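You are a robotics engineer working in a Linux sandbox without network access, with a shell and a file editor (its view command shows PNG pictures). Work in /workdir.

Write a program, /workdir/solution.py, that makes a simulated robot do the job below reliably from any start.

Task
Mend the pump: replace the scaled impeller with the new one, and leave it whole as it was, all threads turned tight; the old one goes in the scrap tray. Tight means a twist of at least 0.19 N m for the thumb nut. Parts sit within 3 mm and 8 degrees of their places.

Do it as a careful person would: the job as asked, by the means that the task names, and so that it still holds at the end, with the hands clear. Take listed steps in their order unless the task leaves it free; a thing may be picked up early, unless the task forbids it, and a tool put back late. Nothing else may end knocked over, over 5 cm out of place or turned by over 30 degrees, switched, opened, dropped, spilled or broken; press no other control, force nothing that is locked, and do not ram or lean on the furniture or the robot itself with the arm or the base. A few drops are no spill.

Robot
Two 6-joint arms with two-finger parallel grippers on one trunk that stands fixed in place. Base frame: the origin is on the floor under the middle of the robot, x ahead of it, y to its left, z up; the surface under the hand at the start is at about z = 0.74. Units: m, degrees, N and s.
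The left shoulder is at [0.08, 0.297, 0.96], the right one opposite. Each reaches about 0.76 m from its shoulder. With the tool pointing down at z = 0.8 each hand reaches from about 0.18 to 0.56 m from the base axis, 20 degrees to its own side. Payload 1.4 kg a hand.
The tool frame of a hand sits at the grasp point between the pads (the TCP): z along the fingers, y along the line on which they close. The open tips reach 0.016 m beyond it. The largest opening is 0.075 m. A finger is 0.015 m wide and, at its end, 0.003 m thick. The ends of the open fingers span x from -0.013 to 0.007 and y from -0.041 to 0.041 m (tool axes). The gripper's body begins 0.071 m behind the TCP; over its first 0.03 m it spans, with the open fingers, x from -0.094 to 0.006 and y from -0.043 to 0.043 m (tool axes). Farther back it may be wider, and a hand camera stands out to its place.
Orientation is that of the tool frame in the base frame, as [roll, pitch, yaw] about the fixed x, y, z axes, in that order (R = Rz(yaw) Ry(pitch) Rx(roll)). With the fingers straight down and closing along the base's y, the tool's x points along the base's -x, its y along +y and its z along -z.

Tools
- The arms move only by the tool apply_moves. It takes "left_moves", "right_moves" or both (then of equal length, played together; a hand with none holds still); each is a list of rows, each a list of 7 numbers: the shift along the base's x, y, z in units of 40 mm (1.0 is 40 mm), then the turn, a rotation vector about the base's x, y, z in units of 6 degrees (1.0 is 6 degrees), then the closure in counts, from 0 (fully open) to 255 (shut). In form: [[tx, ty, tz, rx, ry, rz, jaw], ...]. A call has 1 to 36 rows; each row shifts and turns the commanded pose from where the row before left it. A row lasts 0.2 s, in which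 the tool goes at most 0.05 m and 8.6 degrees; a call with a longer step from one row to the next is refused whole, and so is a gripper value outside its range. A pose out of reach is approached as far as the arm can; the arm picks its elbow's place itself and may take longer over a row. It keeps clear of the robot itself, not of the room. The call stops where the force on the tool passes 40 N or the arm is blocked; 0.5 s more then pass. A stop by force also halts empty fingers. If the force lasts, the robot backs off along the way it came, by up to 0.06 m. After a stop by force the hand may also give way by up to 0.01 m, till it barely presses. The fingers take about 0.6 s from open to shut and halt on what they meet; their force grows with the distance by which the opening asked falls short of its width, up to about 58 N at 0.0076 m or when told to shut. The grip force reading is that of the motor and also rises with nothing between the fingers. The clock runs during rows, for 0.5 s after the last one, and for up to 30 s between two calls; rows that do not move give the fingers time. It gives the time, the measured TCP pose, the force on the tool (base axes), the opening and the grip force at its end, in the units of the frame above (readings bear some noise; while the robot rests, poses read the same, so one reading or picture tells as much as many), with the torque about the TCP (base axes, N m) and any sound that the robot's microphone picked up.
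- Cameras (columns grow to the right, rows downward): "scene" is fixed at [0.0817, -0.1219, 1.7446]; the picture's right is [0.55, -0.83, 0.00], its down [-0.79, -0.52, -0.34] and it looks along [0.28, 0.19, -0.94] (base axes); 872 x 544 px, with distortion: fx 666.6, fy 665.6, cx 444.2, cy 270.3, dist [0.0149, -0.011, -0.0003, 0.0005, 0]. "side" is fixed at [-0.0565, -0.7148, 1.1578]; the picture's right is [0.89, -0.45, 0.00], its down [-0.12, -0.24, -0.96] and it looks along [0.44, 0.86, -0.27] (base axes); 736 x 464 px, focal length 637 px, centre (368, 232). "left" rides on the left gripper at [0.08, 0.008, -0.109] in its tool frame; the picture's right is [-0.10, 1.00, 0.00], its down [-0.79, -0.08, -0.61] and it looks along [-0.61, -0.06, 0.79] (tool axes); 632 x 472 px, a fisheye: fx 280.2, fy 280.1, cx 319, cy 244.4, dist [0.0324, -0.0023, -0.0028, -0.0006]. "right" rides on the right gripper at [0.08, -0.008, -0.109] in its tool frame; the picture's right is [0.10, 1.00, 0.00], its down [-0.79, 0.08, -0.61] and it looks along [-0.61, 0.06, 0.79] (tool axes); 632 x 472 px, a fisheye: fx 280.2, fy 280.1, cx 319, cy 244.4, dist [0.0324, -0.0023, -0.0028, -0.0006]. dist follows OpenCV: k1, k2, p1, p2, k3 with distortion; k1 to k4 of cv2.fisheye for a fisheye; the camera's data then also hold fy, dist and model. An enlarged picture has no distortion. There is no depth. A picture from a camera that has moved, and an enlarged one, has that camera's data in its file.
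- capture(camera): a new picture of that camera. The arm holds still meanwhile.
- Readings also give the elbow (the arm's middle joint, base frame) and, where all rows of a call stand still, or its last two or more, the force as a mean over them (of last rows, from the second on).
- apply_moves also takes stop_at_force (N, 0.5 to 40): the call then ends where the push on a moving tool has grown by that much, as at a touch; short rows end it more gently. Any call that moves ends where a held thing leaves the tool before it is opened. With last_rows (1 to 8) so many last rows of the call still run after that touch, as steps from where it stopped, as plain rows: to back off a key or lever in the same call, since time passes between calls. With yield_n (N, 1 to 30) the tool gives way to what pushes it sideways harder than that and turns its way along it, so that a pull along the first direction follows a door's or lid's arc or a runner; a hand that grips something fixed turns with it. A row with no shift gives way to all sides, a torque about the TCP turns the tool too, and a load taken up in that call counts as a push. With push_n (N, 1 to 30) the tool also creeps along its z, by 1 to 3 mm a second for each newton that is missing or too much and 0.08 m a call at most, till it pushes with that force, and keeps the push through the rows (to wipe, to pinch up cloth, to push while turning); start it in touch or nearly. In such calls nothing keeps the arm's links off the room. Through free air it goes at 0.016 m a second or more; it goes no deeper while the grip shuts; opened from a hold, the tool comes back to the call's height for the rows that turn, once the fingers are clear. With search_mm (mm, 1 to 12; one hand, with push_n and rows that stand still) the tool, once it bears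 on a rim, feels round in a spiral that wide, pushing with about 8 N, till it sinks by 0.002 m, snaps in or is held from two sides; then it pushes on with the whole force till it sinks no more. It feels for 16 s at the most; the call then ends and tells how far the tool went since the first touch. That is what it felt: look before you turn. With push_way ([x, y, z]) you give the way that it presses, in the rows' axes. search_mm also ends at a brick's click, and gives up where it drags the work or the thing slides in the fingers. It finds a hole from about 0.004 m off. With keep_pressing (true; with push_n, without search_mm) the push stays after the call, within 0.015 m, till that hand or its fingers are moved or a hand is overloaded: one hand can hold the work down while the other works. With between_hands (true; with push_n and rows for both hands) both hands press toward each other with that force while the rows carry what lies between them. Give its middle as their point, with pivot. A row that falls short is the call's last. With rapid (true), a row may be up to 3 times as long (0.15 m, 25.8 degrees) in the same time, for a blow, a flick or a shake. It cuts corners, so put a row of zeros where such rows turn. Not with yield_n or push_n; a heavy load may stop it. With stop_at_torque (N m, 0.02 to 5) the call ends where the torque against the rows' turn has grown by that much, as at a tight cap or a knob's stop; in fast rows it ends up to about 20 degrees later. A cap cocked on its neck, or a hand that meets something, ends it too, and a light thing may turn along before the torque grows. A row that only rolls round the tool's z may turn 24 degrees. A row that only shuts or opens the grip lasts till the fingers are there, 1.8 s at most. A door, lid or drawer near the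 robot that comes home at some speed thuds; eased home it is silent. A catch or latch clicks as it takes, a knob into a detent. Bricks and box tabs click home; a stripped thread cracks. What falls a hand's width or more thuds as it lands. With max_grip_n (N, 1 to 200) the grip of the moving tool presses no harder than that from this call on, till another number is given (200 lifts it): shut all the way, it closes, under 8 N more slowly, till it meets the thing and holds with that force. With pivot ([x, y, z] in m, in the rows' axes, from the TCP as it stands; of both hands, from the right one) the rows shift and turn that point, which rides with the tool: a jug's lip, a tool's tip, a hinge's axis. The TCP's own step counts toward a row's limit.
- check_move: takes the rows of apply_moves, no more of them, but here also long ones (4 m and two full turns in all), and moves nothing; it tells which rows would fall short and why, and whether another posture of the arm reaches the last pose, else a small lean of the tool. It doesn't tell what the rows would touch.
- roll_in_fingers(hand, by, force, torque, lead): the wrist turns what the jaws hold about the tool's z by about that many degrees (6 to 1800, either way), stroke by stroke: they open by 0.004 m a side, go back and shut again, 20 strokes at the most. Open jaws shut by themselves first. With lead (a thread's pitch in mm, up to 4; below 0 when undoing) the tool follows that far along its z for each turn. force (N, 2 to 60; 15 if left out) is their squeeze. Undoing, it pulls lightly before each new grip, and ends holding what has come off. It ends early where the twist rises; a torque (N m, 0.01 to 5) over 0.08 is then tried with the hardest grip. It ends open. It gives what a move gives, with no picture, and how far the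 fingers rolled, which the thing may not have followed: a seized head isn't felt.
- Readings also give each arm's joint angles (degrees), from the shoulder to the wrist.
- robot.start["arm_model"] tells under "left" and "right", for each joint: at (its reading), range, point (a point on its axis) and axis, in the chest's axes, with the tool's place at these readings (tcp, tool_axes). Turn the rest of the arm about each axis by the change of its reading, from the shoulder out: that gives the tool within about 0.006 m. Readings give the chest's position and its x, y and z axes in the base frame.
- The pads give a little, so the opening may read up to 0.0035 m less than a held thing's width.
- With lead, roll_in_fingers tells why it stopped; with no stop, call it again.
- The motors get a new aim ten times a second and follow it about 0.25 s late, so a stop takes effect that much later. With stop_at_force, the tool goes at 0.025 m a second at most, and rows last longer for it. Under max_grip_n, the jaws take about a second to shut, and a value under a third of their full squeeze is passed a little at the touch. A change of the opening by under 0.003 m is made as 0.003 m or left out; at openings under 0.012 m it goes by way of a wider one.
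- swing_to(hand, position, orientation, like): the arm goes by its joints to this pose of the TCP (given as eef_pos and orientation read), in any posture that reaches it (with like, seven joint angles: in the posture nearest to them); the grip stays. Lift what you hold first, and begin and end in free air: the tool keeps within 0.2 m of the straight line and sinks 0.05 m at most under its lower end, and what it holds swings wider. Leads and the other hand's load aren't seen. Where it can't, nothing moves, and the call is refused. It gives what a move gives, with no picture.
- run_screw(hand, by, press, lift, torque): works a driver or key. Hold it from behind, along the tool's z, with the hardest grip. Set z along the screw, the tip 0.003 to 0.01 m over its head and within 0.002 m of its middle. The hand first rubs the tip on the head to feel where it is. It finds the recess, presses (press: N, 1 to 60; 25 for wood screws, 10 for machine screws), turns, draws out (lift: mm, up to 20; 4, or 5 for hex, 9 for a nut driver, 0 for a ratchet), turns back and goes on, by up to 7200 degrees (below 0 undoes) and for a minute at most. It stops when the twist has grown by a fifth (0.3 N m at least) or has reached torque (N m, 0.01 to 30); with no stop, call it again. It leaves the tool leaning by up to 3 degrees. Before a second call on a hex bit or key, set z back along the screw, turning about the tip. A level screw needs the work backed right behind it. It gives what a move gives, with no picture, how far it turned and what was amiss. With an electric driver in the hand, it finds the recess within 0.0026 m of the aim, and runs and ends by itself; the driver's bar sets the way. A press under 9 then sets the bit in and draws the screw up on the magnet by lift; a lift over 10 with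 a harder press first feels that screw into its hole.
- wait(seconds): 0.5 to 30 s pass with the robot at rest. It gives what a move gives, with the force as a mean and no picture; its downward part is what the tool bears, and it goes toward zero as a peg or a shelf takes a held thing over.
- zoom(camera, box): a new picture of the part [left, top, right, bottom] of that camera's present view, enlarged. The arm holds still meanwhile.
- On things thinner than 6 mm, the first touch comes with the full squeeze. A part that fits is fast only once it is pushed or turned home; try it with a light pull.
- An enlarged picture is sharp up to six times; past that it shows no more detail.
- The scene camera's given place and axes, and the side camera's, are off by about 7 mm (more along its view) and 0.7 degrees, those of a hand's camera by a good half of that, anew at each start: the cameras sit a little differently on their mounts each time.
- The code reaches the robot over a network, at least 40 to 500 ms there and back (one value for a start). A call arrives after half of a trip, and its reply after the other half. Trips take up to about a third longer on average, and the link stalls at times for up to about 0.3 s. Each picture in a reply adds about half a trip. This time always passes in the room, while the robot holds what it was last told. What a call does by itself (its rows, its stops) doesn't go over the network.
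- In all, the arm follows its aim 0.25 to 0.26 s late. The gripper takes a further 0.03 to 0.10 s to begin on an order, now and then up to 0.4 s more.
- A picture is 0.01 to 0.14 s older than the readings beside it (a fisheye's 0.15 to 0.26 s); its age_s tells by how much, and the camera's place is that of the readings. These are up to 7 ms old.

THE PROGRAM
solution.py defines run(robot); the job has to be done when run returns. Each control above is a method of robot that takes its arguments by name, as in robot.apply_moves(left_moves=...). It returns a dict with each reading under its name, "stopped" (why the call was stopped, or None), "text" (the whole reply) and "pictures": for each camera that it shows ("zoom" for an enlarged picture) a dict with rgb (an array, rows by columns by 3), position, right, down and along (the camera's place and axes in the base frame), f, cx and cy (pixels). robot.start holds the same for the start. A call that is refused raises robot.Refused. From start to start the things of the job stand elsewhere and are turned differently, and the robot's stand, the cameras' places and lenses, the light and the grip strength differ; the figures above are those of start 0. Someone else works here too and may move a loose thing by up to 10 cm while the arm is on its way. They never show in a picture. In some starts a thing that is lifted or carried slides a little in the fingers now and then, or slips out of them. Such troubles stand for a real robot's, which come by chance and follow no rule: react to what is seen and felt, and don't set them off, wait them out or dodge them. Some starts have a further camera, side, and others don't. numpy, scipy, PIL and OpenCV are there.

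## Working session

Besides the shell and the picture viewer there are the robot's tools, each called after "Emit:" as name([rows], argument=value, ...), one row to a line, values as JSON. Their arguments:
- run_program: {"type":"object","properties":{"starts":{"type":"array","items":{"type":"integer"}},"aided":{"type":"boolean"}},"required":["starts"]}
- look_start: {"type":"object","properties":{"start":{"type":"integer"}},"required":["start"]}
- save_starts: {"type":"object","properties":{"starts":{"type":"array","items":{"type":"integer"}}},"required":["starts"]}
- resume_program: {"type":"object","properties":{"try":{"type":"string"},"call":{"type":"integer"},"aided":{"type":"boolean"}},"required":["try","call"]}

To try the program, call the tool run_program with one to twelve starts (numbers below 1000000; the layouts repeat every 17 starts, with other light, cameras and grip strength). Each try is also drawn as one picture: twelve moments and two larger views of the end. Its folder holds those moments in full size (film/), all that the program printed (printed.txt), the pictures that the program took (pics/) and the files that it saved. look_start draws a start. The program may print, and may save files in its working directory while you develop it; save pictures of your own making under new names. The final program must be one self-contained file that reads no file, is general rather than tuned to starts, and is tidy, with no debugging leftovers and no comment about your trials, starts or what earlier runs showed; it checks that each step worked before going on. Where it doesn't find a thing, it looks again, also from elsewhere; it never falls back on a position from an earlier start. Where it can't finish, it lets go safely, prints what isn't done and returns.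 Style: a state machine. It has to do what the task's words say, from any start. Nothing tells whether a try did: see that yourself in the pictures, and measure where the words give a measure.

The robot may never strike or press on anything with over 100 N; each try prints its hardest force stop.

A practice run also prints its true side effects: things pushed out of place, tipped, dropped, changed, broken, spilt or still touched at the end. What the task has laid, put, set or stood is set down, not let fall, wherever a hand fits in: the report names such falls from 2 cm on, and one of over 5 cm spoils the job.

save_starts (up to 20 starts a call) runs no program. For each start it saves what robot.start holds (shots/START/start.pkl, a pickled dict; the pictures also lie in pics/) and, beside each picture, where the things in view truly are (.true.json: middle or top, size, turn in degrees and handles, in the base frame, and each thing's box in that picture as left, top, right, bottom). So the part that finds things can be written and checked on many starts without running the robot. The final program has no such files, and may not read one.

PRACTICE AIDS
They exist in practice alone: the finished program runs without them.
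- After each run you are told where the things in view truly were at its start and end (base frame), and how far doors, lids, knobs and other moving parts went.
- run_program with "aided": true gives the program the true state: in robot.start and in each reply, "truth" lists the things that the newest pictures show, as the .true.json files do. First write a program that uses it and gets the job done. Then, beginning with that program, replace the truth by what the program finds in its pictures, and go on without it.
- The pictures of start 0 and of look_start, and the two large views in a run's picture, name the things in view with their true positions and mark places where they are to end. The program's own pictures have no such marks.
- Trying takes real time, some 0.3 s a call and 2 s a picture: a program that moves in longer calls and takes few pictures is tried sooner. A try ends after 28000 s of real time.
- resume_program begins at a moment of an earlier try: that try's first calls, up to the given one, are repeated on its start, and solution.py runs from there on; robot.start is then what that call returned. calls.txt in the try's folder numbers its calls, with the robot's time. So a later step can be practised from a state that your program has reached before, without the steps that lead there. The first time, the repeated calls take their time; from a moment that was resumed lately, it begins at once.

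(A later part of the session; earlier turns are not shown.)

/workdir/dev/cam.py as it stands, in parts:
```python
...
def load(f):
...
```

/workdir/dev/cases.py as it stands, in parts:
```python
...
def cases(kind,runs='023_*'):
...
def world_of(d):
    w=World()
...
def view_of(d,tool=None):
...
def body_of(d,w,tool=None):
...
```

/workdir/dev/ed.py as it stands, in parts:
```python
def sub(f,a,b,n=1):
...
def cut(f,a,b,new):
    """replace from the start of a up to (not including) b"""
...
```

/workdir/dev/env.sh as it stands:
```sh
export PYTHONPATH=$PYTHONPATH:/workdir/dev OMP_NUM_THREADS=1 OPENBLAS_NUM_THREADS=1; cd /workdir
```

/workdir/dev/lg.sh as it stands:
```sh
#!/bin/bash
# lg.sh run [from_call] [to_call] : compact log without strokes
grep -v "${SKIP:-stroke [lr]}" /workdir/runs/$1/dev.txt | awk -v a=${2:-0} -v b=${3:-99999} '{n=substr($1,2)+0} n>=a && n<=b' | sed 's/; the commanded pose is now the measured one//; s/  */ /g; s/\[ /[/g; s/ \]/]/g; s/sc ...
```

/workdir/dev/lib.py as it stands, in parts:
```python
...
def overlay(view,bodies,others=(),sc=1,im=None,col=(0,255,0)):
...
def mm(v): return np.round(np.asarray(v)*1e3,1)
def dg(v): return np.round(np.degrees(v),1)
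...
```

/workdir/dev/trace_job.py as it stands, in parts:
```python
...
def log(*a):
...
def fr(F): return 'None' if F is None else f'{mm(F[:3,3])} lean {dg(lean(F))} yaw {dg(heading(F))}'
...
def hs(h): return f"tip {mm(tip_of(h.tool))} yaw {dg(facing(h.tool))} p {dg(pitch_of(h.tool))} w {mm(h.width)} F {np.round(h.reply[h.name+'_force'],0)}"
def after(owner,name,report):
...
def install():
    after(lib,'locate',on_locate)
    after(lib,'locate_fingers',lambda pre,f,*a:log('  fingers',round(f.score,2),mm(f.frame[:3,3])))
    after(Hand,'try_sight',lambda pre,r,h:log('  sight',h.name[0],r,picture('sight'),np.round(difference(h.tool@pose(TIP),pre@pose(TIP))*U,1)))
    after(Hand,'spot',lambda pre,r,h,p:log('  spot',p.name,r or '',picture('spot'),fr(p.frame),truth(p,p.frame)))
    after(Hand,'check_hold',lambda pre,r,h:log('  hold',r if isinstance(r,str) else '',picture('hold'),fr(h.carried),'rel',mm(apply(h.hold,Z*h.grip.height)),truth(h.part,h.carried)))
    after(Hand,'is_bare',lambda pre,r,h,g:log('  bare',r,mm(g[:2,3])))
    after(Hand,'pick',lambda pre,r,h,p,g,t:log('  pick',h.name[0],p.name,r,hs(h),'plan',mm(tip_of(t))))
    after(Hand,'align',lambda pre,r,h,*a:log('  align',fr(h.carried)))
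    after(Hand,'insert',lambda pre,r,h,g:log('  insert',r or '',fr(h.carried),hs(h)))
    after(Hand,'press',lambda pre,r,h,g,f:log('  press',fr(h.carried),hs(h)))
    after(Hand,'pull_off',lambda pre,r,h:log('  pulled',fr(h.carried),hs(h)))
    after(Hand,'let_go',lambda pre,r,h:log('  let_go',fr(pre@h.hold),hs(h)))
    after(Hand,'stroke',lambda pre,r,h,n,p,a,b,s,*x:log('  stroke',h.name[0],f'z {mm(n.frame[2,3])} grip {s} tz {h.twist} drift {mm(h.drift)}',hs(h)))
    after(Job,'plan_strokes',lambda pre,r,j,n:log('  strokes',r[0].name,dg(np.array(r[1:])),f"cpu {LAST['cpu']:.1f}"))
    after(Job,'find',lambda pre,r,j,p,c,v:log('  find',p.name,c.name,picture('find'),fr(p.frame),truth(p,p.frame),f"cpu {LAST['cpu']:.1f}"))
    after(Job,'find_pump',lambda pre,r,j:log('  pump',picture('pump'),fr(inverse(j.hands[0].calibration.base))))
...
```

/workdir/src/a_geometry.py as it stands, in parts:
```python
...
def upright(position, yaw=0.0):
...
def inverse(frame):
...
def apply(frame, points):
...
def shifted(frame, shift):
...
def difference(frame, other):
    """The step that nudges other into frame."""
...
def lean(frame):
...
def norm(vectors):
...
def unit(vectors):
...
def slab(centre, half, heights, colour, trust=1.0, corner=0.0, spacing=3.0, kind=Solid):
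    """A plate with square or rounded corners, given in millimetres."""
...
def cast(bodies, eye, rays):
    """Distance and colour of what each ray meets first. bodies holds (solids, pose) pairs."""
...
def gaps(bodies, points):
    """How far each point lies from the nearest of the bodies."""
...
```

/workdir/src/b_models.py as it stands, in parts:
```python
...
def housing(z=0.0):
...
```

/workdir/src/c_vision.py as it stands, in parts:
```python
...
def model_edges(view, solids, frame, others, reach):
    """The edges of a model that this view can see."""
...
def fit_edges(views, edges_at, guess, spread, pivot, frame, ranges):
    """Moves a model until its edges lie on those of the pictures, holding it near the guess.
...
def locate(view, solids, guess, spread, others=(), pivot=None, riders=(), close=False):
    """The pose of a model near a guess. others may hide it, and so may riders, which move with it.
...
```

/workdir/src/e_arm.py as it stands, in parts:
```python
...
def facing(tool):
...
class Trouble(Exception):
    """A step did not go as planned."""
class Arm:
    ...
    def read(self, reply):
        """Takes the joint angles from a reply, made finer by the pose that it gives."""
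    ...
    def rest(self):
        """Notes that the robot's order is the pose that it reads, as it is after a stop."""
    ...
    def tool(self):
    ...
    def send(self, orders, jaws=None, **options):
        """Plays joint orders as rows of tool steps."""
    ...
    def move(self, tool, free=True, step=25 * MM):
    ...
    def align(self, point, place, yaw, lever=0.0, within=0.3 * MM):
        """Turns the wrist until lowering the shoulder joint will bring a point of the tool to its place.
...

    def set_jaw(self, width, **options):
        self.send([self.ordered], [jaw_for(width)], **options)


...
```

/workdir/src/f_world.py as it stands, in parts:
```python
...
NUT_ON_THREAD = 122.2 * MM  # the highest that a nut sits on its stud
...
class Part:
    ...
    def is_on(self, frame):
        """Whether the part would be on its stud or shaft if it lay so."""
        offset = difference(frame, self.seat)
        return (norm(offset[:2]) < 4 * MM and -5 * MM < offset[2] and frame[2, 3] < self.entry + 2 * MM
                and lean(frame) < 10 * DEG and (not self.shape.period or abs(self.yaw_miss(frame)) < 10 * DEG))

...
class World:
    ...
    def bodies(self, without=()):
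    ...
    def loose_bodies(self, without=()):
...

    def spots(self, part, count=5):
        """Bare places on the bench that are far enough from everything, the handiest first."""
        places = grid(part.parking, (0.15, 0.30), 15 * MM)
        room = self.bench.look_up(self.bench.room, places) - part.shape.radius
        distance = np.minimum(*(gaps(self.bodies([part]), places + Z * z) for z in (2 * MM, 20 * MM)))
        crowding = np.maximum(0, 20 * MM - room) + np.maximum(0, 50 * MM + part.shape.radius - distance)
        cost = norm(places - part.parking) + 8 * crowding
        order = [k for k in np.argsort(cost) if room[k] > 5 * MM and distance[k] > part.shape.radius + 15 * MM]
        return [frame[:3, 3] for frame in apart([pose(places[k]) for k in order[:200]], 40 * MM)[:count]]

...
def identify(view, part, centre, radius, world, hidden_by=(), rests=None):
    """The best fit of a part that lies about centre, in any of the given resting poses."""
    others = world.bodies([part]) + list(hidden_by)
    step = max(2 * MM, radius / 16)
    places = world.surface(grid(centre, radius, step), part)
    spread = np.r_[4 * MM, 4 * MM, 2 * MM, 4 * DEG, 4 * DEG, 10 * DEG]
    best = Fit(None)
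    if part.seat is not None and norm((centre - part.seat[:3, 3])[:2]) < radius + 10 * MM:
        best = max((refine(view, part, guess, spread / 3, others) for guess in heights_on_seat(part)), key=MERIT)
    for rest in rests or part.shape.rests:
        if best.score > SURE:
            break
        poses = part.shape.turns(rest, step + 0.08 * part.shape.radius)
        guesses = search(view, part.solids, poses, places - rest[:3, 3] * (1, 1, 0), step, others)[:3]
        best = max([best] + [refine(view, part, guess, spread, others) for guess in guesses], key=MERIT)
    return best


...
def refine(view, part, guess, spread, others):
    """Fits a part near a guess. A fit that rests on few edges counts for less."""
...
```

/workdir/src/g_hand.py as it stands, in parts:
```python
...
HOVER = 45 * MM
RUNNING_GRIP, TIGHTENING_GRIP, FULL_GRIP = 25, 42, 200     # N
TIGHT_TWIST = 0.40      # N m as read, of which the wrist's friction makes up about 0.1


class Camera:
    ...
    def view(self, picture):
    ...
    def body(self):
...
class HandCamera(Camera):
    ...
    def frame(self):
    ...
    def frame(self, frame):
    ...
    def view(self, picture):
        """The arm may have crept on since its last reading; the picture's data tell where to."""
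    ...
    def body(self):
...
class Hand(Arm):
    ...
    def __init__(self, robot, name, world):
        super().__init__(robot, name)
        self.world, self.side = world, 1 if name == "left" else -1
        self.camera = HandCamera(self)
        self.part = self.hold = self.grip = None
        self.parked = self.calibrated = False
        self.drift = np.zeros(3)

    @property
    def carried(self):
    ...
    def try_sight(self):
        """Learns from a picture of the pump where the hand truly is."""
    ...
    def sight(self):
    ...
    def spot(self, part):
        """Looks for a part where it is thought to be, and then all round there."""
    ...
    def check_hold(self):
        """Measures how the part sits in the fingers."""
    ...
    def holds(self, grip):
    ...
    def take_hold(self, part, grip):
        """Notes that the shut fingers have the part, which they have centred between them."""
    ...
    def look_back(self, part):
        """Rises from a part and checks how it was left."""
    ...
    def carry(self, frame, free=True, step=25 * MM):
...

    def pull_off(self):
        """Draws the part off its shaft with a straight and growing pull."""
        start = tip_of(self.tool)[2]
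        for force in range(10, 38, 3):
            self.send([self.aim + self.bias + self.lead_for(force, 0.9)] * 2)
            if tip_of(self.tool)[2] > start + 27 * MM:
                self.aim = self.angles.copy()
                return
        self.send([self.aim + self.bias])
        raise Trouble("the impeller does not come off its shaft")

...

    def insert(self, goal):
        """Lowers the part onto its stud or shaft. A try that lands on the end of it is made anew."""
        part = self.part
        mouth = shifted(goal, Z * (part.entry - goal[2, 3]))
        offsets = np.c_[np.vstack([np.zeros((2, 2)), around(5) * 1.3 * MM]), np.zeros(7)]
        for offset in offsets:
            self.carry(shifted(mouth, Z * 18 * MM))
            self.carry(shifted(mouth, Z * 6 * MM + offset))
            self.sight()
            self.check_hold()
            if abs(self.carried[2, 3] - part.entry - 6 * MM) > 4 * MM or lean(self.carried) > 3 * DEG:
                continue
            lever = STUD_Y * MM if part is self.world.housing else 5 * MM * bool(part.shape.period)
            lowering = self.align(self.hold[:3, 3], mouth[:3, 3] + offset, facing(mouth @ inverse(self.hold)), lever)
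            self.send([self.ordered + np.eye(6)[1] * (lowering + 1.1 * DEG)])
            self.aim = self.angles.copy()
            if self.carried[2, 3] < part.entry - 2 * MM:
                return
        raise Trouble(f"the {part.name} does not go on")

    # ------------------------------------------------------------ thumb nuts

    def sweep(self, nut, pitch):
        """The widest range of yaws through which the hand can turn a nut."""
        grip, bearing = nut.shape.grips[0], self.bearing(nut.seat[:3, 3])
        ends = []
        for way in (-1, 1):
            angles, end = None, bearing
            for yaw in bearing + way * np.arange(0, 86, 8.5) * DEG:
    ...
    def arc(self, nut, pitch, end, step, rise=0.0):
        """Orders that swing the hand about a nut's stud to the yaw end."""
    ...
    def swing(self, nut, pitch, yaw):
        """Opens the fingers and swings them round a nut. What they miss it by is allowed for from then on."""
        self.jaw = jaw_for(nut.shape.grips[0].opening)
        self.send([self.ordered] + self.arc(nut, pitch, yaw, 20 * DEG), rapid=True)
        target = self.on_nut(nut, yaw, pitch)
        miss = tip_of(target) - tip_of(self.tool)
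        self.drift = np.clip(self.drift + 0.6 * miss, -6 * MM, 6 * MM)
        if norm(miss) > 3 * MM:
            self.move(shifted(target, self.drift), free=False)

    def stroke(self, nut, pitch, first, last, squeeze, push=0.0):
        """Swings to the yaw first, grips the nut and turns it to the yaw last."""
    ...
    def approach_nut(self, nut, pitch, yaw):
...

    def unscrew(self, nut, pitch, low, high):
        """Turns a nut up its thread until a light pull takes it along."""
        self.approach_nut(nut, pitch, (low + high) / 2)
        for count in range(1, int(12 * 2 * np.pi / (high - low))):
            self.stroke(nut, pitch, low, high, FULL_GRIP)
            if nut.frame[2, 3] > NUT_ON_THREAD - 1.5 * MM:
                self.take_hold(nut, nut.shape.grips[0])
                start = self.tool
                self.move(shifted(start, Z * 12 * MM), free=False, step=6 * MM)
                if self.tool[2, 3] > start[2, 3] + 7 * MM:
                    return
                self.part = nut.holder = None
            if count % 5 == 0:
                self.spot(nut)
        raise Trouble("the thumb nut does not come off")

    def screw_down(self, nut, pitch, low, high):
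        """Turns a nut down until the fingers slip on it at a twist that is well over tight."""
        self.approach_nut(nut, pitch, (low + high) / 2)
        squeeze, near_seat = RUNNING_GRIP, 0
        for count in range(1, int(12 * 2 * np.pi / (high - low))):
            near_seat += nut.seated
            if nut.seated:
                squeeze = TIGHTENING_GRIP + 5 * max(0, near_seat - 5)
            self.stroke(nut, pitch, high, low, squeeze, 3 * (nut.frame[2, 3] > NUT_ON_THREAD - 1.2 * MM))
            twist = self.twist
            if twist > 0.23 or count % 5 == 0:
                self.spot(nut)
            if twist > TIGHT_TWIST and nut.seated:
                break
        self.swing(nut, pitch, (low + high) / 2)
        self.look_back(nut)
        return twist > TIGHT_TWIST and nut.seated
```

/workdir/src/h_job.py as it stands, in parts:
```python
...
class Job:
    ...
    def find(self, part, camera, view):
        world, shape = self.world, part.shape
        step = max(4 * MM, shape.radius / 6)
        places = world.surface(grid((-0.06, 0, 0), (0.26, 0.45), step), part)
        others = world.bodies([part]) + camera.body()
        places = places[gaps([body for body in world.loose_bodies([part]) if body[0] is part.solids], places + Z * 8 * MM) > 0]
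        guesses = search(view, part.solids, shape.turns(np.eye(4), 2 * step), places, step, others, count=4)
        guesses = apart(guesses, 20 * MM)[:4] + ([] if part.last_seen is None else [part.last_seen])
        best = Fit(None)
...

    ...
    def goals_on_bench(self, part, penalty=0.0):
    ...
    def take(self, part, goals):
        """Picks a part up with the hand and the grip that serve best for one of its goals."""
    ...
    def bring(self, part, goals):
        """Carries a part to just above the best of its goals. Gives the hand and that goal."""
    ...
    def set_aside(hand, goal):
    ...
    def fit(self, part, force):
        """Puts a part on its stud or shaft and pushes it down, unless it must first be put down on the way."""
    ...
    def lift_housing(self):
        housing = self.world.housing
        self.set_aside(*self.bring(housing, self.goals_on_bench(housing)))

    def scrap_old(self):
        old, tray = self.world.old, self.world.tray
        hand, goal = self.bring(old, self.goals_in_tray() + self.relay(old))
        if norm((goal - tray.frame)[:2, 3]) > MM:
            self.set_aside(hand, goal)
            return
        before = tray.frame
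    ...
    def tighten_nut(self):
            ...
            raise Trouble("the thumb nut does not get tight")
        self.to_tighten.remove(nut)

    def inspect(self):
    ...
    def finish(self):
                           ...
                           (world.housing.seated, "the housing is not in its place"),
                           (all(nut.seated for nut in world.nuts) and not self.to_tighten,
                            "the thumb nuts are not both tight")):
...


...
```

```bash
cd /workdir; SKIP=zzz dev/lg.sh 023_start7 229 445 | cut -c1-150 | head -120
```

```text
c229 spot housing 0.95 n 363 [0. 0. 80.] lean 0.3 yaw 0.0 TRUE [-14. 1. 80.] tilt 0 yaw 0.0
c229 STEP 15 START_NUT cpu 60
c231 spot nut 0.95 n 126 [-117. 115.3 0.6] lean 0.7 yaw -75.2 TRUE [-114. 115. 0.] tilt 0 yaw 141.0
c234 pick r nut True tip [-117.2 116.6 5.8] yaw 60.0 p 15.1 w 24.4 F [0. 1. 2.] plan [-118. 114.9 7.]
c236 hold 0.93 n 84 [-0.1 52.1 148.3] lean 0.9 yaw -90.2 rel [0.4 -0.1 10.] TRUE [1. 53. 147.] tilt 1 yaw 125.0
c237 sight r True 0.86 n 544 [0.6 -0.6 -0.1 -0.1 -0.1 -0.1]
c240 sight r True 0.86 n 522 [0.6 -1. -0.2 -0.1 0. -0.1]
c241 hold 0.93 n 84 [2.2 53.1 134.] lean 0.5 yaw -90.4 rel [0.7 -0.1 9.6] TRUE [3. 55. 133.] tilt 1 yaw 125.0
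c244 sight r True 0.86 n 515 [-0.6 0.8 -0.5 -0. 0. 0.1]
c245 hold 0.92 n 85 [-1.2 55.8 131.8] lean 0.6 yaw -90.0 rel [0.7 -0.1 9.4] TRUE [0. 57. 131.] tilt 1 yaw 125.0
c253 align [0.6 54.7 130.9] lean 0.3 yaw -90.1
c257 sight r True 0.85 n 531 [-0.2 0.7 1.3 0. -0.1 -0.]
c258 hold 0.93 n 85 [2.4 57.9 137.5] lean 0.7 yaw -89.6 rel [0.8 -0.1 9.4] TRUE [2. 58. 134.] tilt 1 yaw 125.0
c261 sight r True 0.87 n 508 [-0.1 -0.6 -1.1 0. 0.1 0.1]
c262 hold 0.94 n 85 [0.1 54.8 128.1] lean 0.0 yaw -90.2 rel [0.8 -0.1 9.2] TRUE [1. 56. 127.] tilt 0 yaw 125.0
c271 align [-0.1 55.6 127.9] lean 0.3 yaw -90.0
c275 sight r True 0.88 n 510 [0.3 -0.4 -0.6 0. -0. -0.1]
c276 hold 0.93 n 85 [-0.2 53.2 129.1] lean 0.4 yaw -90.0 rel [0.9 -0.1 9.1] TRUE [1. 55. 128.] tilt 0 yaw 125.0
c288 align [-0.6 54.3 128.6] lean 0.0 yaw -90.1
c292 sight r True 0.87 n 483 [-0.3 0.7 0.7 -0. -0.1 0.]
c293 hold 0.95 n 85 [-1.2 52. 125.3] lean 0.9 yaw -89.8 rel [0.9 -0.1 9.1] TRUE [0. 54. 124.] tilt 0 yaw 125.0
c296 sight r True 0.88 n 482 [-0.2 0.1 -0.1 0.1 0.1 0.]
c297 hold 0.95 n 85 [-1.3 52.4 124.2] lean 0.8 yaw -89.6 rel [0.9 -0.1 9.] TRUE [0. 54. 123.] tilt 1 yaw 125.0
c297 insert TROUBLE [-1.3 52.4 124.2] lean 0.8 yaw -89.6 tip [0.4 54.2 127.9] yaw 45.6 p 15.0 w 24.4 F [9. 7. 1.]
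c297 PRINT START_NUT: the nut does not go on
c297 STEP 16 RECOVER cpu 65
c298 let_go [-1.3 52.4 124.2] lean 0.8 yaw -89.6 tip [0.3 54. 127.6] yaw 45.6 p 15.0 w 38.4 F [-2. -1. -2.]
c300 sight r True 0.86 n 466 [0.4 -0.3 1. -0. -0.2 -0.]
c301 spot nut 0.94 n 125 [-0.9 52.8 122.8] lean 1.2 yaw -89.5 TRUE [0. 54. 122.] tilt 0 yaw 126.0
c301 STEP 17 TIGHTEN_NUT cpu 66
c301 strokes right [20. -47. 123.] cpu 0.4
c303 sight r True 0.92 n 482 [-0. -1. -0.6 -0. 0. -0.]
c304 spot nut 0.94 n 128 [-0.7 53.1 122.5] lean 0.8 yaw -89.5 TRUE [0. 54. 122.] tilt 0 yaw 126.0
c307 stroke r z 122.0 grip 25 tz 0.11 drift [0.2 0.5 0.2] tip [-0.5 53.1 126.8] yaw -46.6 p 19.7 w 24.8 F [-12. -11. 0.]
c309 stroke r z 121.5 grip 25 tz 0.08 drift [0.5 0.6 -0.1] tip [-0.6 53. 127.] yaw -46.7 p 19.6 w 24.6 F [-4. -4. 1.]
c311 stroke r z 121.1 grip 25 tz 0.14 drift [0.8 0.4 -0.2] tip [0.1 52.5 125.3] yaw -46.7 p 19.8 w 24.8 F [-10. -9. 0.]
c313 stroke r z 120.6 grip 25 tz 0.04 drift [0.7 0.4 0.3] tip [-0. 52.7 124.6] yaw -47.1 p 19.7 w 24.8 F [0. 0. 3.]
c315 stroke r z 120.1 grip 25 tz 0.17 drift [0.1 0.2 -0.4] tip [-0.3 53.2 123.1] yaw -46.5 p 19.6 w 24.6 F [-2. -4. 0.]
c316 spot nut 0.81 n 86 [-0.6 53.8 119.2] lean 0.7 yaw 0.0 TRUE [0. 54. 120.] tilt 0 yaw -3.0
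c318 stroke r z 118.8 grip 25 tz 0.09 drift [0.5 0.8 -0.2] tip [-0.2 52.9 122.6] yaw -46.9 p 19.8 w 24.8 F [3. 1. -0.]
c320 stroke r z 118.3 grip 25 tz 0.11 drift [0.8 0.7 -0.2] tip [0.2 53. 124.8] yaw -46.6 p 19.8 w 24.8 F [-1. -2. 0.]
c322 stroke r z 117.8 grip 25 tz 0.11 drift [0.1 -0.1 -0.6] tip [-0.3 52.9 123.9] yaw -46.7 p 19.7 w 24.6 F [-0. -2. 0.]
c324 stroke r z 117.3 grip 25 tz 0.12 drift [0.5 -0. -0.5] tip [0.6 51.9 122.5] yaw -46.8 p 20.0 w 24.8 F [-13. -13. 1.]
c326 stroke r z 116.9 grip 42 tz 0.1 drift [0.7 0.2 -1.] tip [0.1 52.7 123.6] yaw -46.9 p 19.8 w 24.8 F [-12. -12. 0.]
c327 spot nut 0.87 n 88 [-1.1 54. 117.] lean 0.6 yaw 0.0 TRUE [0. 54. 117.] tilt 0 yaw 227.0
c329 stroke r z 116.6 grip 42 tz 0.11 drift [0.8 0.4 -1.3] tip [0.2 52.5 122.3] yaw -47.1 p 19.9 w 24.4 F [-10. -12. -0.]
c331 stroke r z 116.1 grip 42 tz 0.12 drift [0.8 0.5 -0.7] tip [0.6 52.2 121.8] yaw -46.6 p 20.0 w 24.4 F [-8. -9. 0.]
c333 stroke r z 116.1 grip 42 tz 0.37 drift [0.1 -0.3 -1.7] tip [1. 51.5 122.4] yaw -45.3 p 20.4 w 24.4 F [-8. -10. -1.]
c334 spot nut 0.92 n 89 [-1.5 53.8 116.] lean 0.3 yaw 0.0 TRUE [0. 54. 116.] tilt 0 yaw 117.0
c336 !! stopped in row 9 (right hand): the held thing left the tool None
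c336 STEP 18 RECOVER cpu 68
c337 STEP 19 TIGHTEN_NUT cpu 68
c337 strokes right [20. -47. 123.] cpu 0.4
c339 sight r False 0.34 n 482 [0. 0. 0. -0. 0. -0.]
c340 spot nut 0.93 n 128 [0.6 51.5 116.9] lean 0.4 yaw -0.0 TRUE [0. 54. 116.] tilt 0 yaw 116.0
c343 !! stopped in row 9 (right hand): the held thing left the tool None
c343 STEP 20 RECOVER cpu 69
c344 STEP 21 TIGHTEN_NUT cpu 70
c344 strokes left [20. -122.4 47.6] cpu 0.4
c347 sight l True 0.78 n 456 [-0.7 -1.5 1.1 -0. -0.1 -0.]
c348 spot nut 0.91 n 128 [0.1 53.9 117.9] lean 0.4 yaw -0.0 TRUE [0. 54. 116.] tilt 0 yaw 116.0
c351 stroke l z 117.4 grip 25 tz 0.27 drift [-0.5 -0.2 0.7] tip [-1.6 54.7 122.] yaw -120.7 p 20.3 w 25.2 F [0. -1. -0.]
c352 spot nut 0.81 n 106 [-1.4 54.7 116.4] lean 0.3 yaw -0.0 TRUE [0. 54. 116.] tilt 0 yaw 116.0
c354 stroke l z 116.1 grip 42 tz 0.5 drift [-0.8 -1. 0.3] tip [-3. 52.6 121.1] yaw -120.0 p 20.6 w 24.8 F [-16. 7. 0.]
c355 spot nut 0.85 n 89 [-1.3 55.4 114.5] lean 0.3 yaw -0.0 TRUE [0. 54. 116.] tilt 0 yaw 115.0
c359 sight l True 0.83 n 448 [0. -1.1 -1.2 -0.1 0.1 -0.]
c360 spot nut 0.91 n 126 [-1. 54.7 114.3] lean 0.9 yaw 0.0 TRUE [0. 54. 116.] tilt 0 yaw 115.0
c360 STEP 22 START_NUT cpu 72
c363 spot nut 0.94 n 126 [-118.5 -112.8 0.8] lean 1.1 yaw -88.5 TRUE [-118. -111. 0.] tilt 0 yaw 121.0
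c368 pick r nut True tip [-121.3 -112.6 4.] yaw 31.8 p 14.5 w 24.8 F [-1. -0. 2.] plan [-117.7 -113.6 8.]
c370 hold 0.84 n 93 [-0.5 -54.6 146.1] lean 0.4 yaw -74.8 rel [-3.1 -0.1 9.3] TRUE [-1. -52. 145.] tilt 1 yaw 134.0
c371 sight r True 0.87 n 412 [-1.1 1.2 -0. 0.3 -0.2 0.1]
c374 sight r True 0.86 n 351 [-0.2 1.1 -0.3 0.1 0.1 0.1]
c375 hold 0.76 n 102 [1.5 -55.5 129.7] lean 0.9 yaw -75.4 rel [-2.8 -0.2 9.] TRUE [2. -54. 129.] tilt 1 yaw 134.0
c382 align [0.6 -53.7 128.1] lean 0.4 yaw -75.2
c386 sight r True 0.85 n 354 [-0.1 -0.4 0.2 -0.1 -0. 0.]
c387 hold 0.79 n 102 [1.7 -53.7 130.2] lean 0.4 yaw -78.6 rel [-2.7 -0.2 8.8] TRUE [3. -52. 129.] tilt 0 yaw 135.0
c391 align [0.3 -54. 128.3] lean 0.1 yaw -78.5
c395 sight r True 0.87 n 367 [0.9 -2. 0. -0.1 -0.1 -0.2]
c396 hold 0.83 n 101 [2.6 -52.1 132.2] lean 0.3 yaw -75.8 rel [-2.7 -0.1 8.9] TRUE [4. -50. 131.] tilt 1 yaw 138.0
c399 align [1.2 -53. 127.9] lean 0.3 yaw -75.8
c403 sight r True 0.82 n 354 [-0.3 0.5 0.3 0.1 0. -0.]
c404 hold 0.80 n 102 [0.1 -53.4 131.7] lean 0.5 yaw -75.4 rel [-2.8 -0.1 9.] TRUE [1. -51. 131.] tilt 1 yaw 139.0
c407 align [0. -52.4 129.6] lean 0.9 yaw -75.3
c411 sight r True 0.83 n 360 [0.2 -0.7 -0.6 -0.1 0. 0.]
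c412 hold 0.77 n 102 [-1.3 -50.6 127.8] lean 0.3 yaw -74.9 rel [-3. -0.1 9.1] TRUE [0. -49. 127.] tilt 0 yaw 139.0
c420 align [-0.9 -53.6 127.8] lean 1.5 yaw -75.2
c424 sight r False 0.43 n 350 [0. 0. 0. -0. 0. 0.]
c425 hold 0.76 n 102 [-1. -54.3 128.8] lean 0.2 yaw -74.9 rel [-2.9 -0.1 9.] TRUE [-1. -50. 129.] tilt 0 yaw 139.0
c435 align [0.1 -55.3 127.4] lean 0.4 yaw -74.8
c439 sight r True 0.82 n 389 [-0.6 1.4 0.7 0. -0. 0.]
c440 hold 0.79 n 101 [4.3 -51.6 137.9] lean 1.4 yaw -74.5 rel [-3.1 -0.1 9.3] TRUE [5. -50. 137.] tilt 1 yaw 139.0
c440 insert TROUBLE [4.3 -51.6 137.9] lean 1.4 yaw -74.5 tip [3.1 -52.6 140.7] yaw 50.8 p 16.7 w 24.8 F [-0. 1. 3.]
c440 PRINT START_NUT: the nut does not go on
c440 STEP 23 RECOVER cpu 78
c440 STEP 24 TIGHTEN_NUT cpu 78
c440 strokes right [20. -47. 123.] cpu 0.4
c442 sight r True 0.90 n 476 [-1.2 0.1 -0.5 -0. 0. 0.2]
c443 spot nut 0.94 n 128 [-0.7 53.1 116.8] lean 0.5 yaw 0.0 TRUE [0. 54. 116.] tilt 0 yaw 115.0
```

```bash
cd /workdir; grep -l "search_mm" runs/*/calls.txt; grep -h -A1 "search_mm" runs/01[4-9]*/calls.txt | cut -c1-400 | head; grep -h -i -B2 -A6 "search\|seek" runs/01[4-7]*/dev.txt | cut -c1-600 | head -60
```

```text
off t 494.9 [  0.7   0.1 106.3] [-0.15  0.13 -0.25] lag [-0.53  1.33 -1.25  0.86 -0.5  -0.74] F [-8.   4.4 -0.4] 
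searched t 502.4 [-0.5 -0.3 96.3] [-0.39  1.47 -0.16] lag [-0.25 -0.13 -1.17  1.18  0.38 -0.76] F [-3.49  1.32 10.88] stopped in row 3 (left hand): it sank and bears again, or is held from two sides; the commanded pose is now the measured one
t: 502.4
left_eef_pos: [0.4637, 0.0837, 0.8703]
left_orientation: [178.6, 19.3, 138.8]
left_force: [0.7, -1.6, 0.0]
left_mean force: [-3.49, 1.32, 10.88]
left_wrist_torque: [0.1, 0.07, 0.01]
```

```bash
cd /workdir; grep -l "searched" runs/*/dev.txt; f=$(grep -l "searched" runs/*/dev.txt | head -1); grep -A32 "^searched" $f | cut -c1-500 | head -60; d=$(dirname $f); tail -12 $d/calls.txt | cut -c1-300; grep -rn "search_mm" dev/*.py | cut -c1-300
```

```text
runs/016_start0/dev.txt
searched t 502.4 [-0.5 -0.3 96.3] [-0.39  1.47 -0.16] lag [-0.25 -0.13 -1.17  1.18  0.38 -0.76] F [-3.49  1.32 10.88] stopped in row 3 (left hand): it sank and bears again, or is held from two sides; the commanded pose is now the measured one
t: 502.4
left_eef_pos: [0.4637, 0.0837, 0.8703]
left_orientation: [178.6, 19.3, 138.8]
left_force: [0.7, -1.6, 0.0]
left_mean force: [-3.49, 1.32, 10.88]
left_wrist_torque: [0.1, 0.07, 0.01]
left_width: 0.0158
left_grasp_force: 57.7
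left_joint angles: [28.3, 36.0, 0.0, 82.0, 42.8, 87.1, -12.2]
left_elbow: [0.2141, 0.2169, 1.1742]
right_eef_pos: [0.3148, -0.071, 0.8748]
right_orientation: [175.1, 61.6, -133.3]
right_force: [-0.6, 0.3, 0.1]
right_mean force: [0.23, -1.41, 3.1]
right_wrist_torque: [0.03, -0.03, -0.01]
right_width: 0.0749
right_grasp_force: 0.0
right_joint angles: [35.5, -5.4, 0.0, 159.5, -34.9, 75.3, -5.5]
right_elbow: [0.056, -0.3029, 1.2229]
left joints allow a turn about the tool's z of: [110.0, -130.0]
the left tool went since the first touch: [0.0004, -0.0002, -0.0053]
chest position: [-0.0, -0.0, 0.96]
chest axes: [[1.0, 0.0, 0.0], [0.0, 1.0, 0.0], [0.0, 0.0, 1.0]]
stopped in row 3 (left hand): it sank and bears again, or is held from two sides; the commanded pose is now the measured one
after t 503.9 [-0.4 -0.4 96.4] [-0.42  1.44 -0.16] lag [-0.25 -0.12 -1.17  1.21  0.39 -0.77] F [ 0.5  -0.69  1.6 ] 
312 489.8 s apply_moves
313 490.7 s apply_moves
314 490.8 s zoom
315 491.3 s zoom
316 491.6 s zoom
317 492.2 s zoom
318 493.7 s apply_moves
319 493.9 s zoom
320 494.9 s apply_moves
321 502.4 s apply_moves
322 502.5 s zoom
323 503.9 s apply_moves
```

```bash
cd /workdir; . dev/env.sh; python - <<'E'
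import pickle,numpy as np
for r in ('023_start7','023_start3','023_start1','023_start0'):
    L=pickle.load(open(f'runs/{r}/calls.pkl','rb'))
    sw=[];st=[]
    for c,n,kw,rep in L:
        if n=='apply_moves' and kw.get('rapid'):
            h='left' if 'left_moves' in kw else 'right'
            rows=np.array(kw[h+'_moves']); d=np.sign(rows[:,5].sum())
            (st if 'max_grip_n' in kw else sw).append((h[0],int(d),rep[h+'_wrist_torque'][2]))
    for h in 'lr':
        for d in (1,-1):
            a=[x[2] for x in sw if x[:2]==(h,d)]; b=[x[2] for x in st if x[:2]==(h,d)]
            if a or b: print(r,h,d,'swing',len(a),np.round([np.median(a),np.std(a)],2) if a else '', 'stroke',len(b),np.round([np.median(b),np.std(b)],2) if b else '')
E
```

```text
023_start7 l 1 swing 3 [-0.13  0.05] stroke 0 
023_start7 l -1 swing 0  stroke 2 [0.38 0.12]
023_start7 r 1 swing 23 [-0.1   0.02] stroke 28 [-0.11  0.02]
023_start7 r -1 swing 28 [0.09 0.02] stroke 23 [0.1  0.11]
023_start3 r 1 swing 0  stroke 26 [-0.1   0.03]
023_start3 r -1 swing 26 [0.08 0.02] stroke 0 
023_start1 r 1 swing 18 [-0.1   0.05] stroke 27 [-0.11  0.04]
023_start1 r -1 swing 27 [0.1  0.02] stroke 17 [0.12 0.14]
023_start0 l 1 swing 0  stroke 13 [-0.12  0.02]
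023_start0 l -1 swing 13 [0.09 0.03] stroke 0 
```

```bash
cd /workdir; . dev/env.sh; python - <<'E'
from ed import *
sub('g_hand.py','''RUNNING_GRIP, TIGHTENING_GRIP, FULL_GRIP = 25, 42, 200     # N
TIGHT_TWIST = 0.40      # N m as read, of which the wrist's friction makes up about 0.1
''','''RUNNING_GRIP, TIGHTENING_GRIP, FULL_GRIP = 25, 40, 200     # N
TIGHT_TWIST = 0.28      # N m beyond the wrist's friction: half as much again as is asked
''')
sub('g_hand.py','''        self.drift = np.zeros(3)

    @property''','''        self.drift, self.idle_twists = np.zeros(3), []

    @property''')
sub('g_hand.py','''        self.send([self.ordered] + self.arc(nut, pitch, yaw, 20 * DEG), rapid=True)
''','''        self.send([self.ordered] + self.arc(nut, pitch, yaw, 20 * DEG), rapid=True)
        self.idle_twists.append(abs(self.twist))
''')
cut('g_hand.py','    def unscrew(self','@@@@' if 0 else None,'''    def unscrew(self, nut, pitch, low, high):
        """Turns a nut up its thread until a light pull takes it along."""
        self.approach_nut(nut, pitch, (low + high) / 2)
        for count in range(1, int(12 * 2 * np.pi / (high - low))):
            self.stroke(nut, pitch, low, high, FULL_GRIP)
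            if nut.frame[2, 3] > NUT_ON_THREAD - 1.5 * MM:
                self.take_hold(nut, nut.shape.grips[0])
                if self.comes_along():
                    return
                self.part = nut.holder = None
            if count % 5 == 0:
                self.spot(nut)
        raise Trouble("the thumb nut does not come off")

    def run_down(self, nut, pitch, low, high):
        """Turns a nut with a light grip until it is near its seat or the fingers slip on it."""
        for count in range(1, int(12 * 2 * np.pi / (high - low))):
            if nut.frame[2, 3] < nut.seat[2, 3] + 0.7 * MM:
                return
            try:
                self.stroke(nut, pitch, high, low, RUNNING_GRIP, 3 * (nut.frame[2, 3] > NUT_ON_THREAD - 1.2 * MM))
            except Trouble:
                if self.holds(nut.shape.grips[0]):
                    return
                raise
            if self.net_twist > 0.13 and nut.seated:
                return
            if count % 5 == 0:
                self.spot(nut)

    def tighten(self, nut, pitch, yaw):
        """Short strokes in which the fingers slip before the thread can suffer. Tells if the nut got tight."""
        squeeze = TIGHTENING_GRIP
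        for _ in range(24):
            self.stroke(nut, pitch, yaw + 35 * DEG, yaw - 35 * DEG, squeeze)
            if self.net_twist > TIGHT_TWIST:
                return True
            squeeze += 5 * (self.net_twist > 0.15)
        return False

    @property
    def net_twist(self):
        return self.twist - np.median(self.idle_twists)

    def screw_down(self, nut, pitch, low, high):
        """Tells whether the nut is tight when the hand leaves it."""
        middle = (low + high) / 2
        self.approach_nut(nut, pitch, middle)
        if not nut.seated:
            self.run_down(nut, pitch, low, high)
        tight = self.tighten(nut, pitch, middle)
        self.swing(nut, pitch, middle)
        self.look_back(nut)
        return tight and nut.mounted
''')
sub('g_hand.py','''    def pull_off(self):''','''    def comes_along(self):
        """Tells by a light pull whether the part in the fingers is free."""
        start = self.tool
        self.move(shifted(start, Z * 12 * MM), free=False, step=6 * MM)
        return self.tool[2, 3] > start[2, 3] + 6.5 * MM

    def pull_off(self):''')
cut('g_hand.py','    def insert(self','    # ------------------------------------------------------------ thumb nuts','''    def insert(self, goal):
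        """Lowers the part onto its stud or shaft. If it lands on the end of that, the hand feels for the way."""
        part = self.part
        mouth = shifted(goal, Z * (part.entry - goal[2, 3]))
        lever = STUD_Y * MM if part is self.world.housing else 5 * MM * bool(part.shape.period)
        for _ in range(4):
            self.carry(shifted(mouth, Z * 18 * MM))
            self.carry(shifted(mouth, Z * 6 * MM))
            self.sight()
            self.check_hold()
            if abs(self.carried[2, 3] - part.entry - 6 * MM) > 4 * MM or lean(self.carried) > 3 * DEG:
                continue
            lowering = self.align(self.hold[:3, 3], mouth[:3, 3], facing(mouth @ inverse(self.hold)), lever)
            self.send([self.ordered + np.eye(6)[1] * (lowering + 1.1 * DEG)])
            self.aim = self.angles.copy()
            if not part.is_on(self.carried):
                self.feel_for_hole()
            self.try_sight()
            self.check_hold()
            if part.is_on(self.carried):
                return
        raise Trouble(f"the {part.name} does not go on")

''')
sub('e_arm.py','''    def set_jaw(self, width''','''    def feel_for_hole(self):
        """Has the robot press lightly down and go round in a small spiral until the tool sinks."""
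        self.read(self.robot.apply_moves(**{f"{self.name}_moves": [[0] * 6 + [self.jaw]] * 3},
                                         push_n=6, push_way=[0, 0, -1], search_mm=3))
        self.rest()

    def set_jaw(self, width''')
sub('f_world.py','''(norm(offset[:2]) < 4 * MM and -5 * MM < offset[2] and frame[2, 3] < self.entry + 2 * MM''','''(norm(offset[:2]) < 7 * MM and -5 * MM < offset[2] and frame[2, 3] < self.entry - 1.6 * MM''')
sub('f_world.py','''    def spots(self, part''','''    def hides_another(self, part, points, eye):
        """Whether a part at each of these points would cover a small part, for which it might be mistaken."""
        small = [(other.solids, other.frame) for other in (*self.nuts, self.old, self.new)
                 if other is not part and other.frame is not None and not other.holder]
        return np.isfinite(cast(small, eye, unit(points - eye))[0])

    def spots(self, part''')
sub('f_world.py','''        best = max([best] + [refine(view, part, guess, spread, others) for guess in guesses], key=MERIT)
''','''        fits = [refine(view, part, guess, spread, others) for guess in guesses]
        best = max([best] + [fit for fit in fits if not world.hides_another(
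            part, apply(fit.frame, [part.shape.balance]), view.eye)[0]], key=MERIT)
''')
sub('h_job.py','''        places = places[gaps([body for body in world.loose_bodies([part]) if body[0] is part.solids], places + Z * 8 * MM) > 0]
''','''        places = places[~world.hides_another(part, places + shape.balance, view.eye)]
''')
sub('h_job.py','''        housing = self.world.housing
        self.set_aside(*self.bring(housing, self.goals_on_bench(housing)))
''','''        housing = self.world.housing
        goals = self.goals_on_bench(housing)
        hand = self.take(housing, goals)
        if housing.is_on(hand.carried) and not hand.comes_along():
            for nut in self.world.nuts:
                nut.frame = None
            raise Trouble("the housing is still held down")
        self.set_aside(*self.bring(housing, goals))
''')
sub('h_job.py','''        self.to_tighten.remove(nut)
''','''        if nut.frame[2, 3] > nut.seat[2, 3] + 3 * MM:
            hand.unscrew(nut, *strokes)
        else:
            self.to_tighten.remove(nut)
''')
sub('h_job.py','''(all(nut.seated for nut in world.nuts) and not self.to_tighten,''','''(all(nut.mounted for nut in world.nuts) and not self.to_tighten,''')
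sub('/workdir/dev/trace_job.py',"tz {h.twist} drift","tz {h.twist} net {h.net_twist:.2f} drift")
sub('/workdir/dev/trace_job.py',"    after(Hand,'press',","    after(Hand,'feel_for_hole',lambda pre,r,h:log('  feel',fr(h.carried),hs(h)))\n    after(Hand,'comes_along',lambda pre,r,h:log('  along',r,mm(h.tool[2,3]-pre[2,3])))\n    after(Hand,'press',")
E
grep -n "spot scrap\|find scrap" runs/023_*/dev.txt | cut -c1-170; ls runs/023_start7/cases | tr '\n' ' ' | cut -c1-600
```

```text
runs/023_start0/dev.txt:4:c6 t5   find scrap tray scene score 0.96 n 95 [  0.6 168.7  -2.3] lean 0.9 yaw -2.2  TRUE [  0. 168.   0.] tilt 0 yaw -2.0 cpu 2.3
runs/023_start1/dev.txt:4:c6 t5   find scrap tray scene score 0.98 n 116 [ 29.8 147.1  -2.6] lean 2.7 yaw 70.0  cpu 1.9
runs/023_start1/dev.txt:235:c405 t650   spot scrap tray  score 0.83 n 70 [ 31.4 147.5  -2. ] lean 1.3 yaw 70.2  TRUE [ 31. 147.   0.] tilt 0 yaw -20.0
runs/023_start3/dev.txt:4:c6 t7   find scrap tray scene score 0.98 n 126 [ -0.8 168.2  -3. ] lean 1.6 yaw -2.0  cpu 2.4
runs/023_start3/dev.txt:145:c253 t486   spot scrap tray  score 0.79 n 88 [ -0.2 169.2  -3.2] lean 0.4 yaw -2.0  TRUE [  0. 168.   0.] tilt 0 yaw -2.0
runs/023_start7/dev.txt:4:c6 t7   find scrap tray scene score 0.94 n 114 [ 31.9 142.8   0.3] lean 4.0 yaw 7.6  cpu 1.9
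runs/023_start7/dev.txt:85:c156 t378   spot scrap tray TROUBLE score 0.67 n 66 None  TRUE [ 31. 142.   0.] tilt 0 yaw 188.0
runs/023_start7/dev.txt:89:c159 t386   find scrap tray scene score 0.94 n 113 [ 31.9 142.8   0.1] lean 3.9 yaw 7.6  cpu 1.8
runs/023_start7/dev.txt:92:c162 t393   spot scrap tray  score 0.87 n 66 [ 31.4 142.5  -3.1] lean 1.7 yaw 8.6  TRUE [ 31. 142.   0.] tilt 0 yaw 188.0
0014_sight.pkl 0016_sight.pkl 0018_sight.pkl 0026_sight.pkl 0028_sight.pkl 0030_sight.pkl 0032_sight.pkl 0033_spot.pkl 0045_spot.pkl 0056_spot.pkl 0067_check_hold.pkl 0073_spot.pkl 0075_sight.pkl 0076_spot.pkl 0088_spot.pkl 0099_spot.pkl 0113_check_hold.pkl 0119_spot.pkl 0121_sight.pkl 0122_spot.pkl 0128_sight.pkl 0129_spot.pkl 0134_check_hold.pkl 0140_spot.pkl 0143_sight.pkl 0144_spot.pkl 0155_check_hold.pkl 0156_spot.pkl 0161_check_hold.pkl 0162_spot.pkl 0167_spot.pkl 0170_spot.pkl 0175_check_hold.pkl 0176_sight.pkl 0179_sight.pkl 0180_check_hold.pkl 0197_sight.pkl 0198_spot.pkl 0200_spot.pk
```

```bash
cd /workdir; . dev/env.sh; cat dev/lib.py; cat > /tmp/t.py <<'E'
from cases import *
ims=[]
for d in cases('spot'):
    w=world_of(d)
    if d['part']!=0: continue
    v=view_of(d); part=w.tray; others=w.bodies([part])+body_of(d,w)
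    f=refine(v,part,part.frame,np.r_[4*MM,4*MM,2*MM,.7*DEG,.7*DEG,5*DEG],others)
    print(d['id'],round(f.score,2),round(f.points),mm(f.frame[:3,3]),dg(lean(f.frame)))
    ims.append(overlay(v,[(part.solids,f.frame)],others))
import cv2
cv2.imwrite('/tmp/s.png',np.vstack([np.hstack([cv2.resize(i,(560,560)) for i in ims[k:k+2]]) for k in (0,2)])[...,::-1])
E
python /tmp/t.py
```

```text
import sys,glob,os,pickle,time
sys.path.insert(0,'/workdir/dev')
for _f in sorted(glob.glob(os.environ.get('SRC','/workdir/src')+'/[a-z]_*.py')): exec(compile(open(_f).read(),_f,'exec'))
from cam import sheet, load
np.set_printoptions(precision=2,suppress=True,linewidth=200,legacy='1.25')
U=np.array([1e3]*3+[180/np.pi]*3)
def overlay(view,bodies,others=(),sc=1,im=None,col=(0,255,0)):
    im=cv2.resize(view.picture['rgb'],None,fx=sc,fy=sc,interpolation=cv2.INTER_CUBIC) if im is None else im
    for k,(s,F) in enumerate(bodies):
        e=model_edges(view,s,F,[b for j,b in enumerate(bodies) if j!=k]+list(others),3)
        for u,v in e.pixels*sc-.5: cv2.circle(im,(int(u*16),int(v*16)),12,col,-1,cv2.LINE_AA,4)
    return im
def benches(start): return {c:View(p,camera_pose(p)).bench_colour(BENCH_POINTS) for c,p in start['pictures'].items() if c!='side'}
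def loadp(path): return pickle.load(open(path,'rb'))
def mm(v): return np.round(np.asarray(v)*1e3,1)
def dg(v): return np.round(np.degrees(v),1)
def shot(name,rgb): cv2.imwrite(name+'.jpg',rgb[:,:,::-1],[1,88])
start1:405 0.76 120 [ 31.3 146.2  -0.3] 1.1
start3:253 0.71 99 [ -0.8 170.8  -0.8] 0.5
start7:156 0.61 112 [ 30.7 145.1  -0.6] 4.4
start7:162 0.64 108 [ 30.5 145.2  -1. ] 3.2
```

View /tmp/s.png

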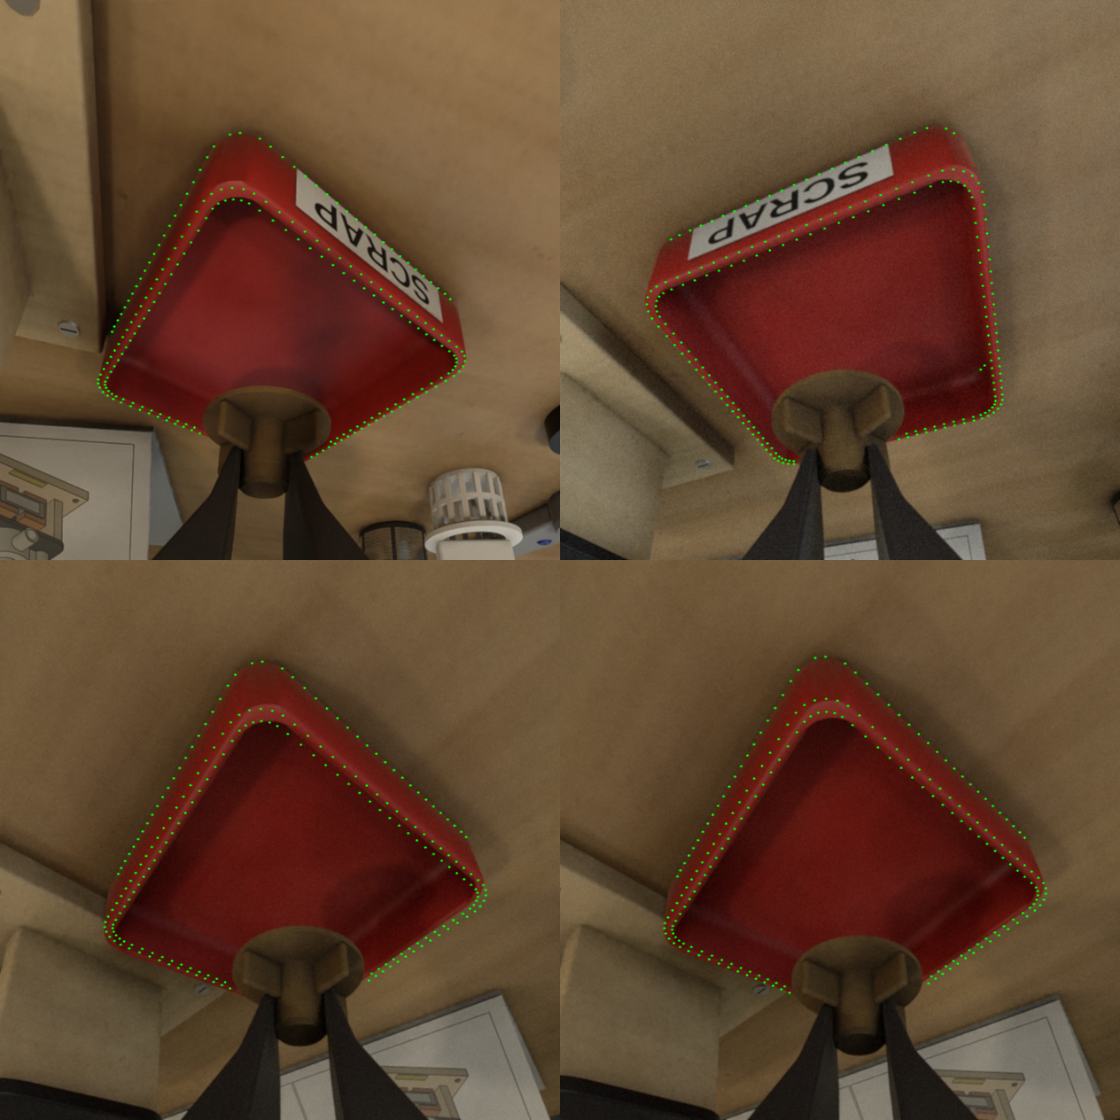

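```bash
cd /workdir; . dev/env.sh; cat > /tmp/t.py <<'E'
from cases import *
C=[]
T={'start1':(31,147,70),'start3':(0,168,-2),'start7':(31,142,8)}
for d in cases('spot'):
    if d['part']!=0: continue
    w=world_of(d); v=view_of(d); t=T[d['id'][:6]]
    C.append((v,upright(np.r_[t[:2],0]*MM,t[2]*DEG),w.bodies([w.tray])+body_of(d,w)))
def tray(p):
    fh,fz,fc,oh,oz,ih,iz,ic=p
    return [slab((0,0),(45,45),(0,4),"red",0,corner=7),
      slab((0,0),(fh,fh),(fz,fz+.1),"red",corner=fc,spacing=4,kind=Rim),
      slab((0,0),(oh,oh),(oz,oz+.1),"red",corner=fc,spacing=4,kind=Rim),
      slab((0,0),(ih,ih),(iz,iz+.1),"red",0.5,corner=ic,spacing=4,kind=Rim),
      *[slab(((oh+ih)/2*s,0),(.8,42),(fz+1,min(oz,iz)),"red",0) for s in(-1,1)],*[slab((0,(oh+ih)/2*s),(42,.8),(fz+1,min(oz,iz)),"red",0) for s in(-1,1)]]
sp=np.r_[1.5*MM,1.5*MM,1.5*MM,.4*DEG,.4*DEG,1*DEG]
def ev(p):
    s=tray(p); F=[locate(v,s,g,sp,o,close=False) if 0 else fit_edges([v],lambda _,f,r:model_edges(v,s,f,o,r),g,sp,g[:3,3],g,(2.5,1.5,1,.7)) for v,g,o in C]
    return np.mean([f.merit-0.004*((difference(f.frame,c[1])/sp)**2).sum() for f,c in zip(F,C)]),F
rng=np.random.default_rng(0); mean=np.array([49,1.5,10,49.5,24,47,24.5,7.4]); sd=np.array([1,1,1.5,1,1.2,1,1,1.5])
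for it in range(8):
    P=mean+sd*rng.standard_normal((50,8)); P[:,1]=np.maximum(P[:,1],0); s=np.array([ev(p)[0] for p in P]); b=P[np.argsort(s)[-8:]]
    sd=.4*sd+.6*np.sqrt(((b-mean)**2).mean(0)); mean=b.mean(0)
m,F=ev(mean); print(mean,sd,m,[(round(f.score,2),mm(f.frame[:3,3])) for f in F])
ims=[overlay(v,[(tray(mean),f.frame)],o) for (v,g,o),f in zip(C,F)]
cv2.imwrite('/tmp/s.png',np.hstack([cv2.resize(i[50:560,60:570],(500,500)) for i in ims[:3]])[...,::-1])
E
time python /tmp/t.py
```

```text
[47.39  0.06  9.47 48.24 24.84 48.13 24.98  7.76] [0.62 0.28 0.96 0.29 0.38 0.32 0.37 0.69] 1.1196286114431229 [(0.84, array([ 32., 147.,   0.])), (0.67, array([ -0.8, 169.7,   0.1])), (0.87, array([ 31. , 143.5,  -0.6])), (0.47, array([ 30.7, 142.5,  -0.5]))]
real	1m42.251s
user	1m35.999s
sys	0m0.228s
```

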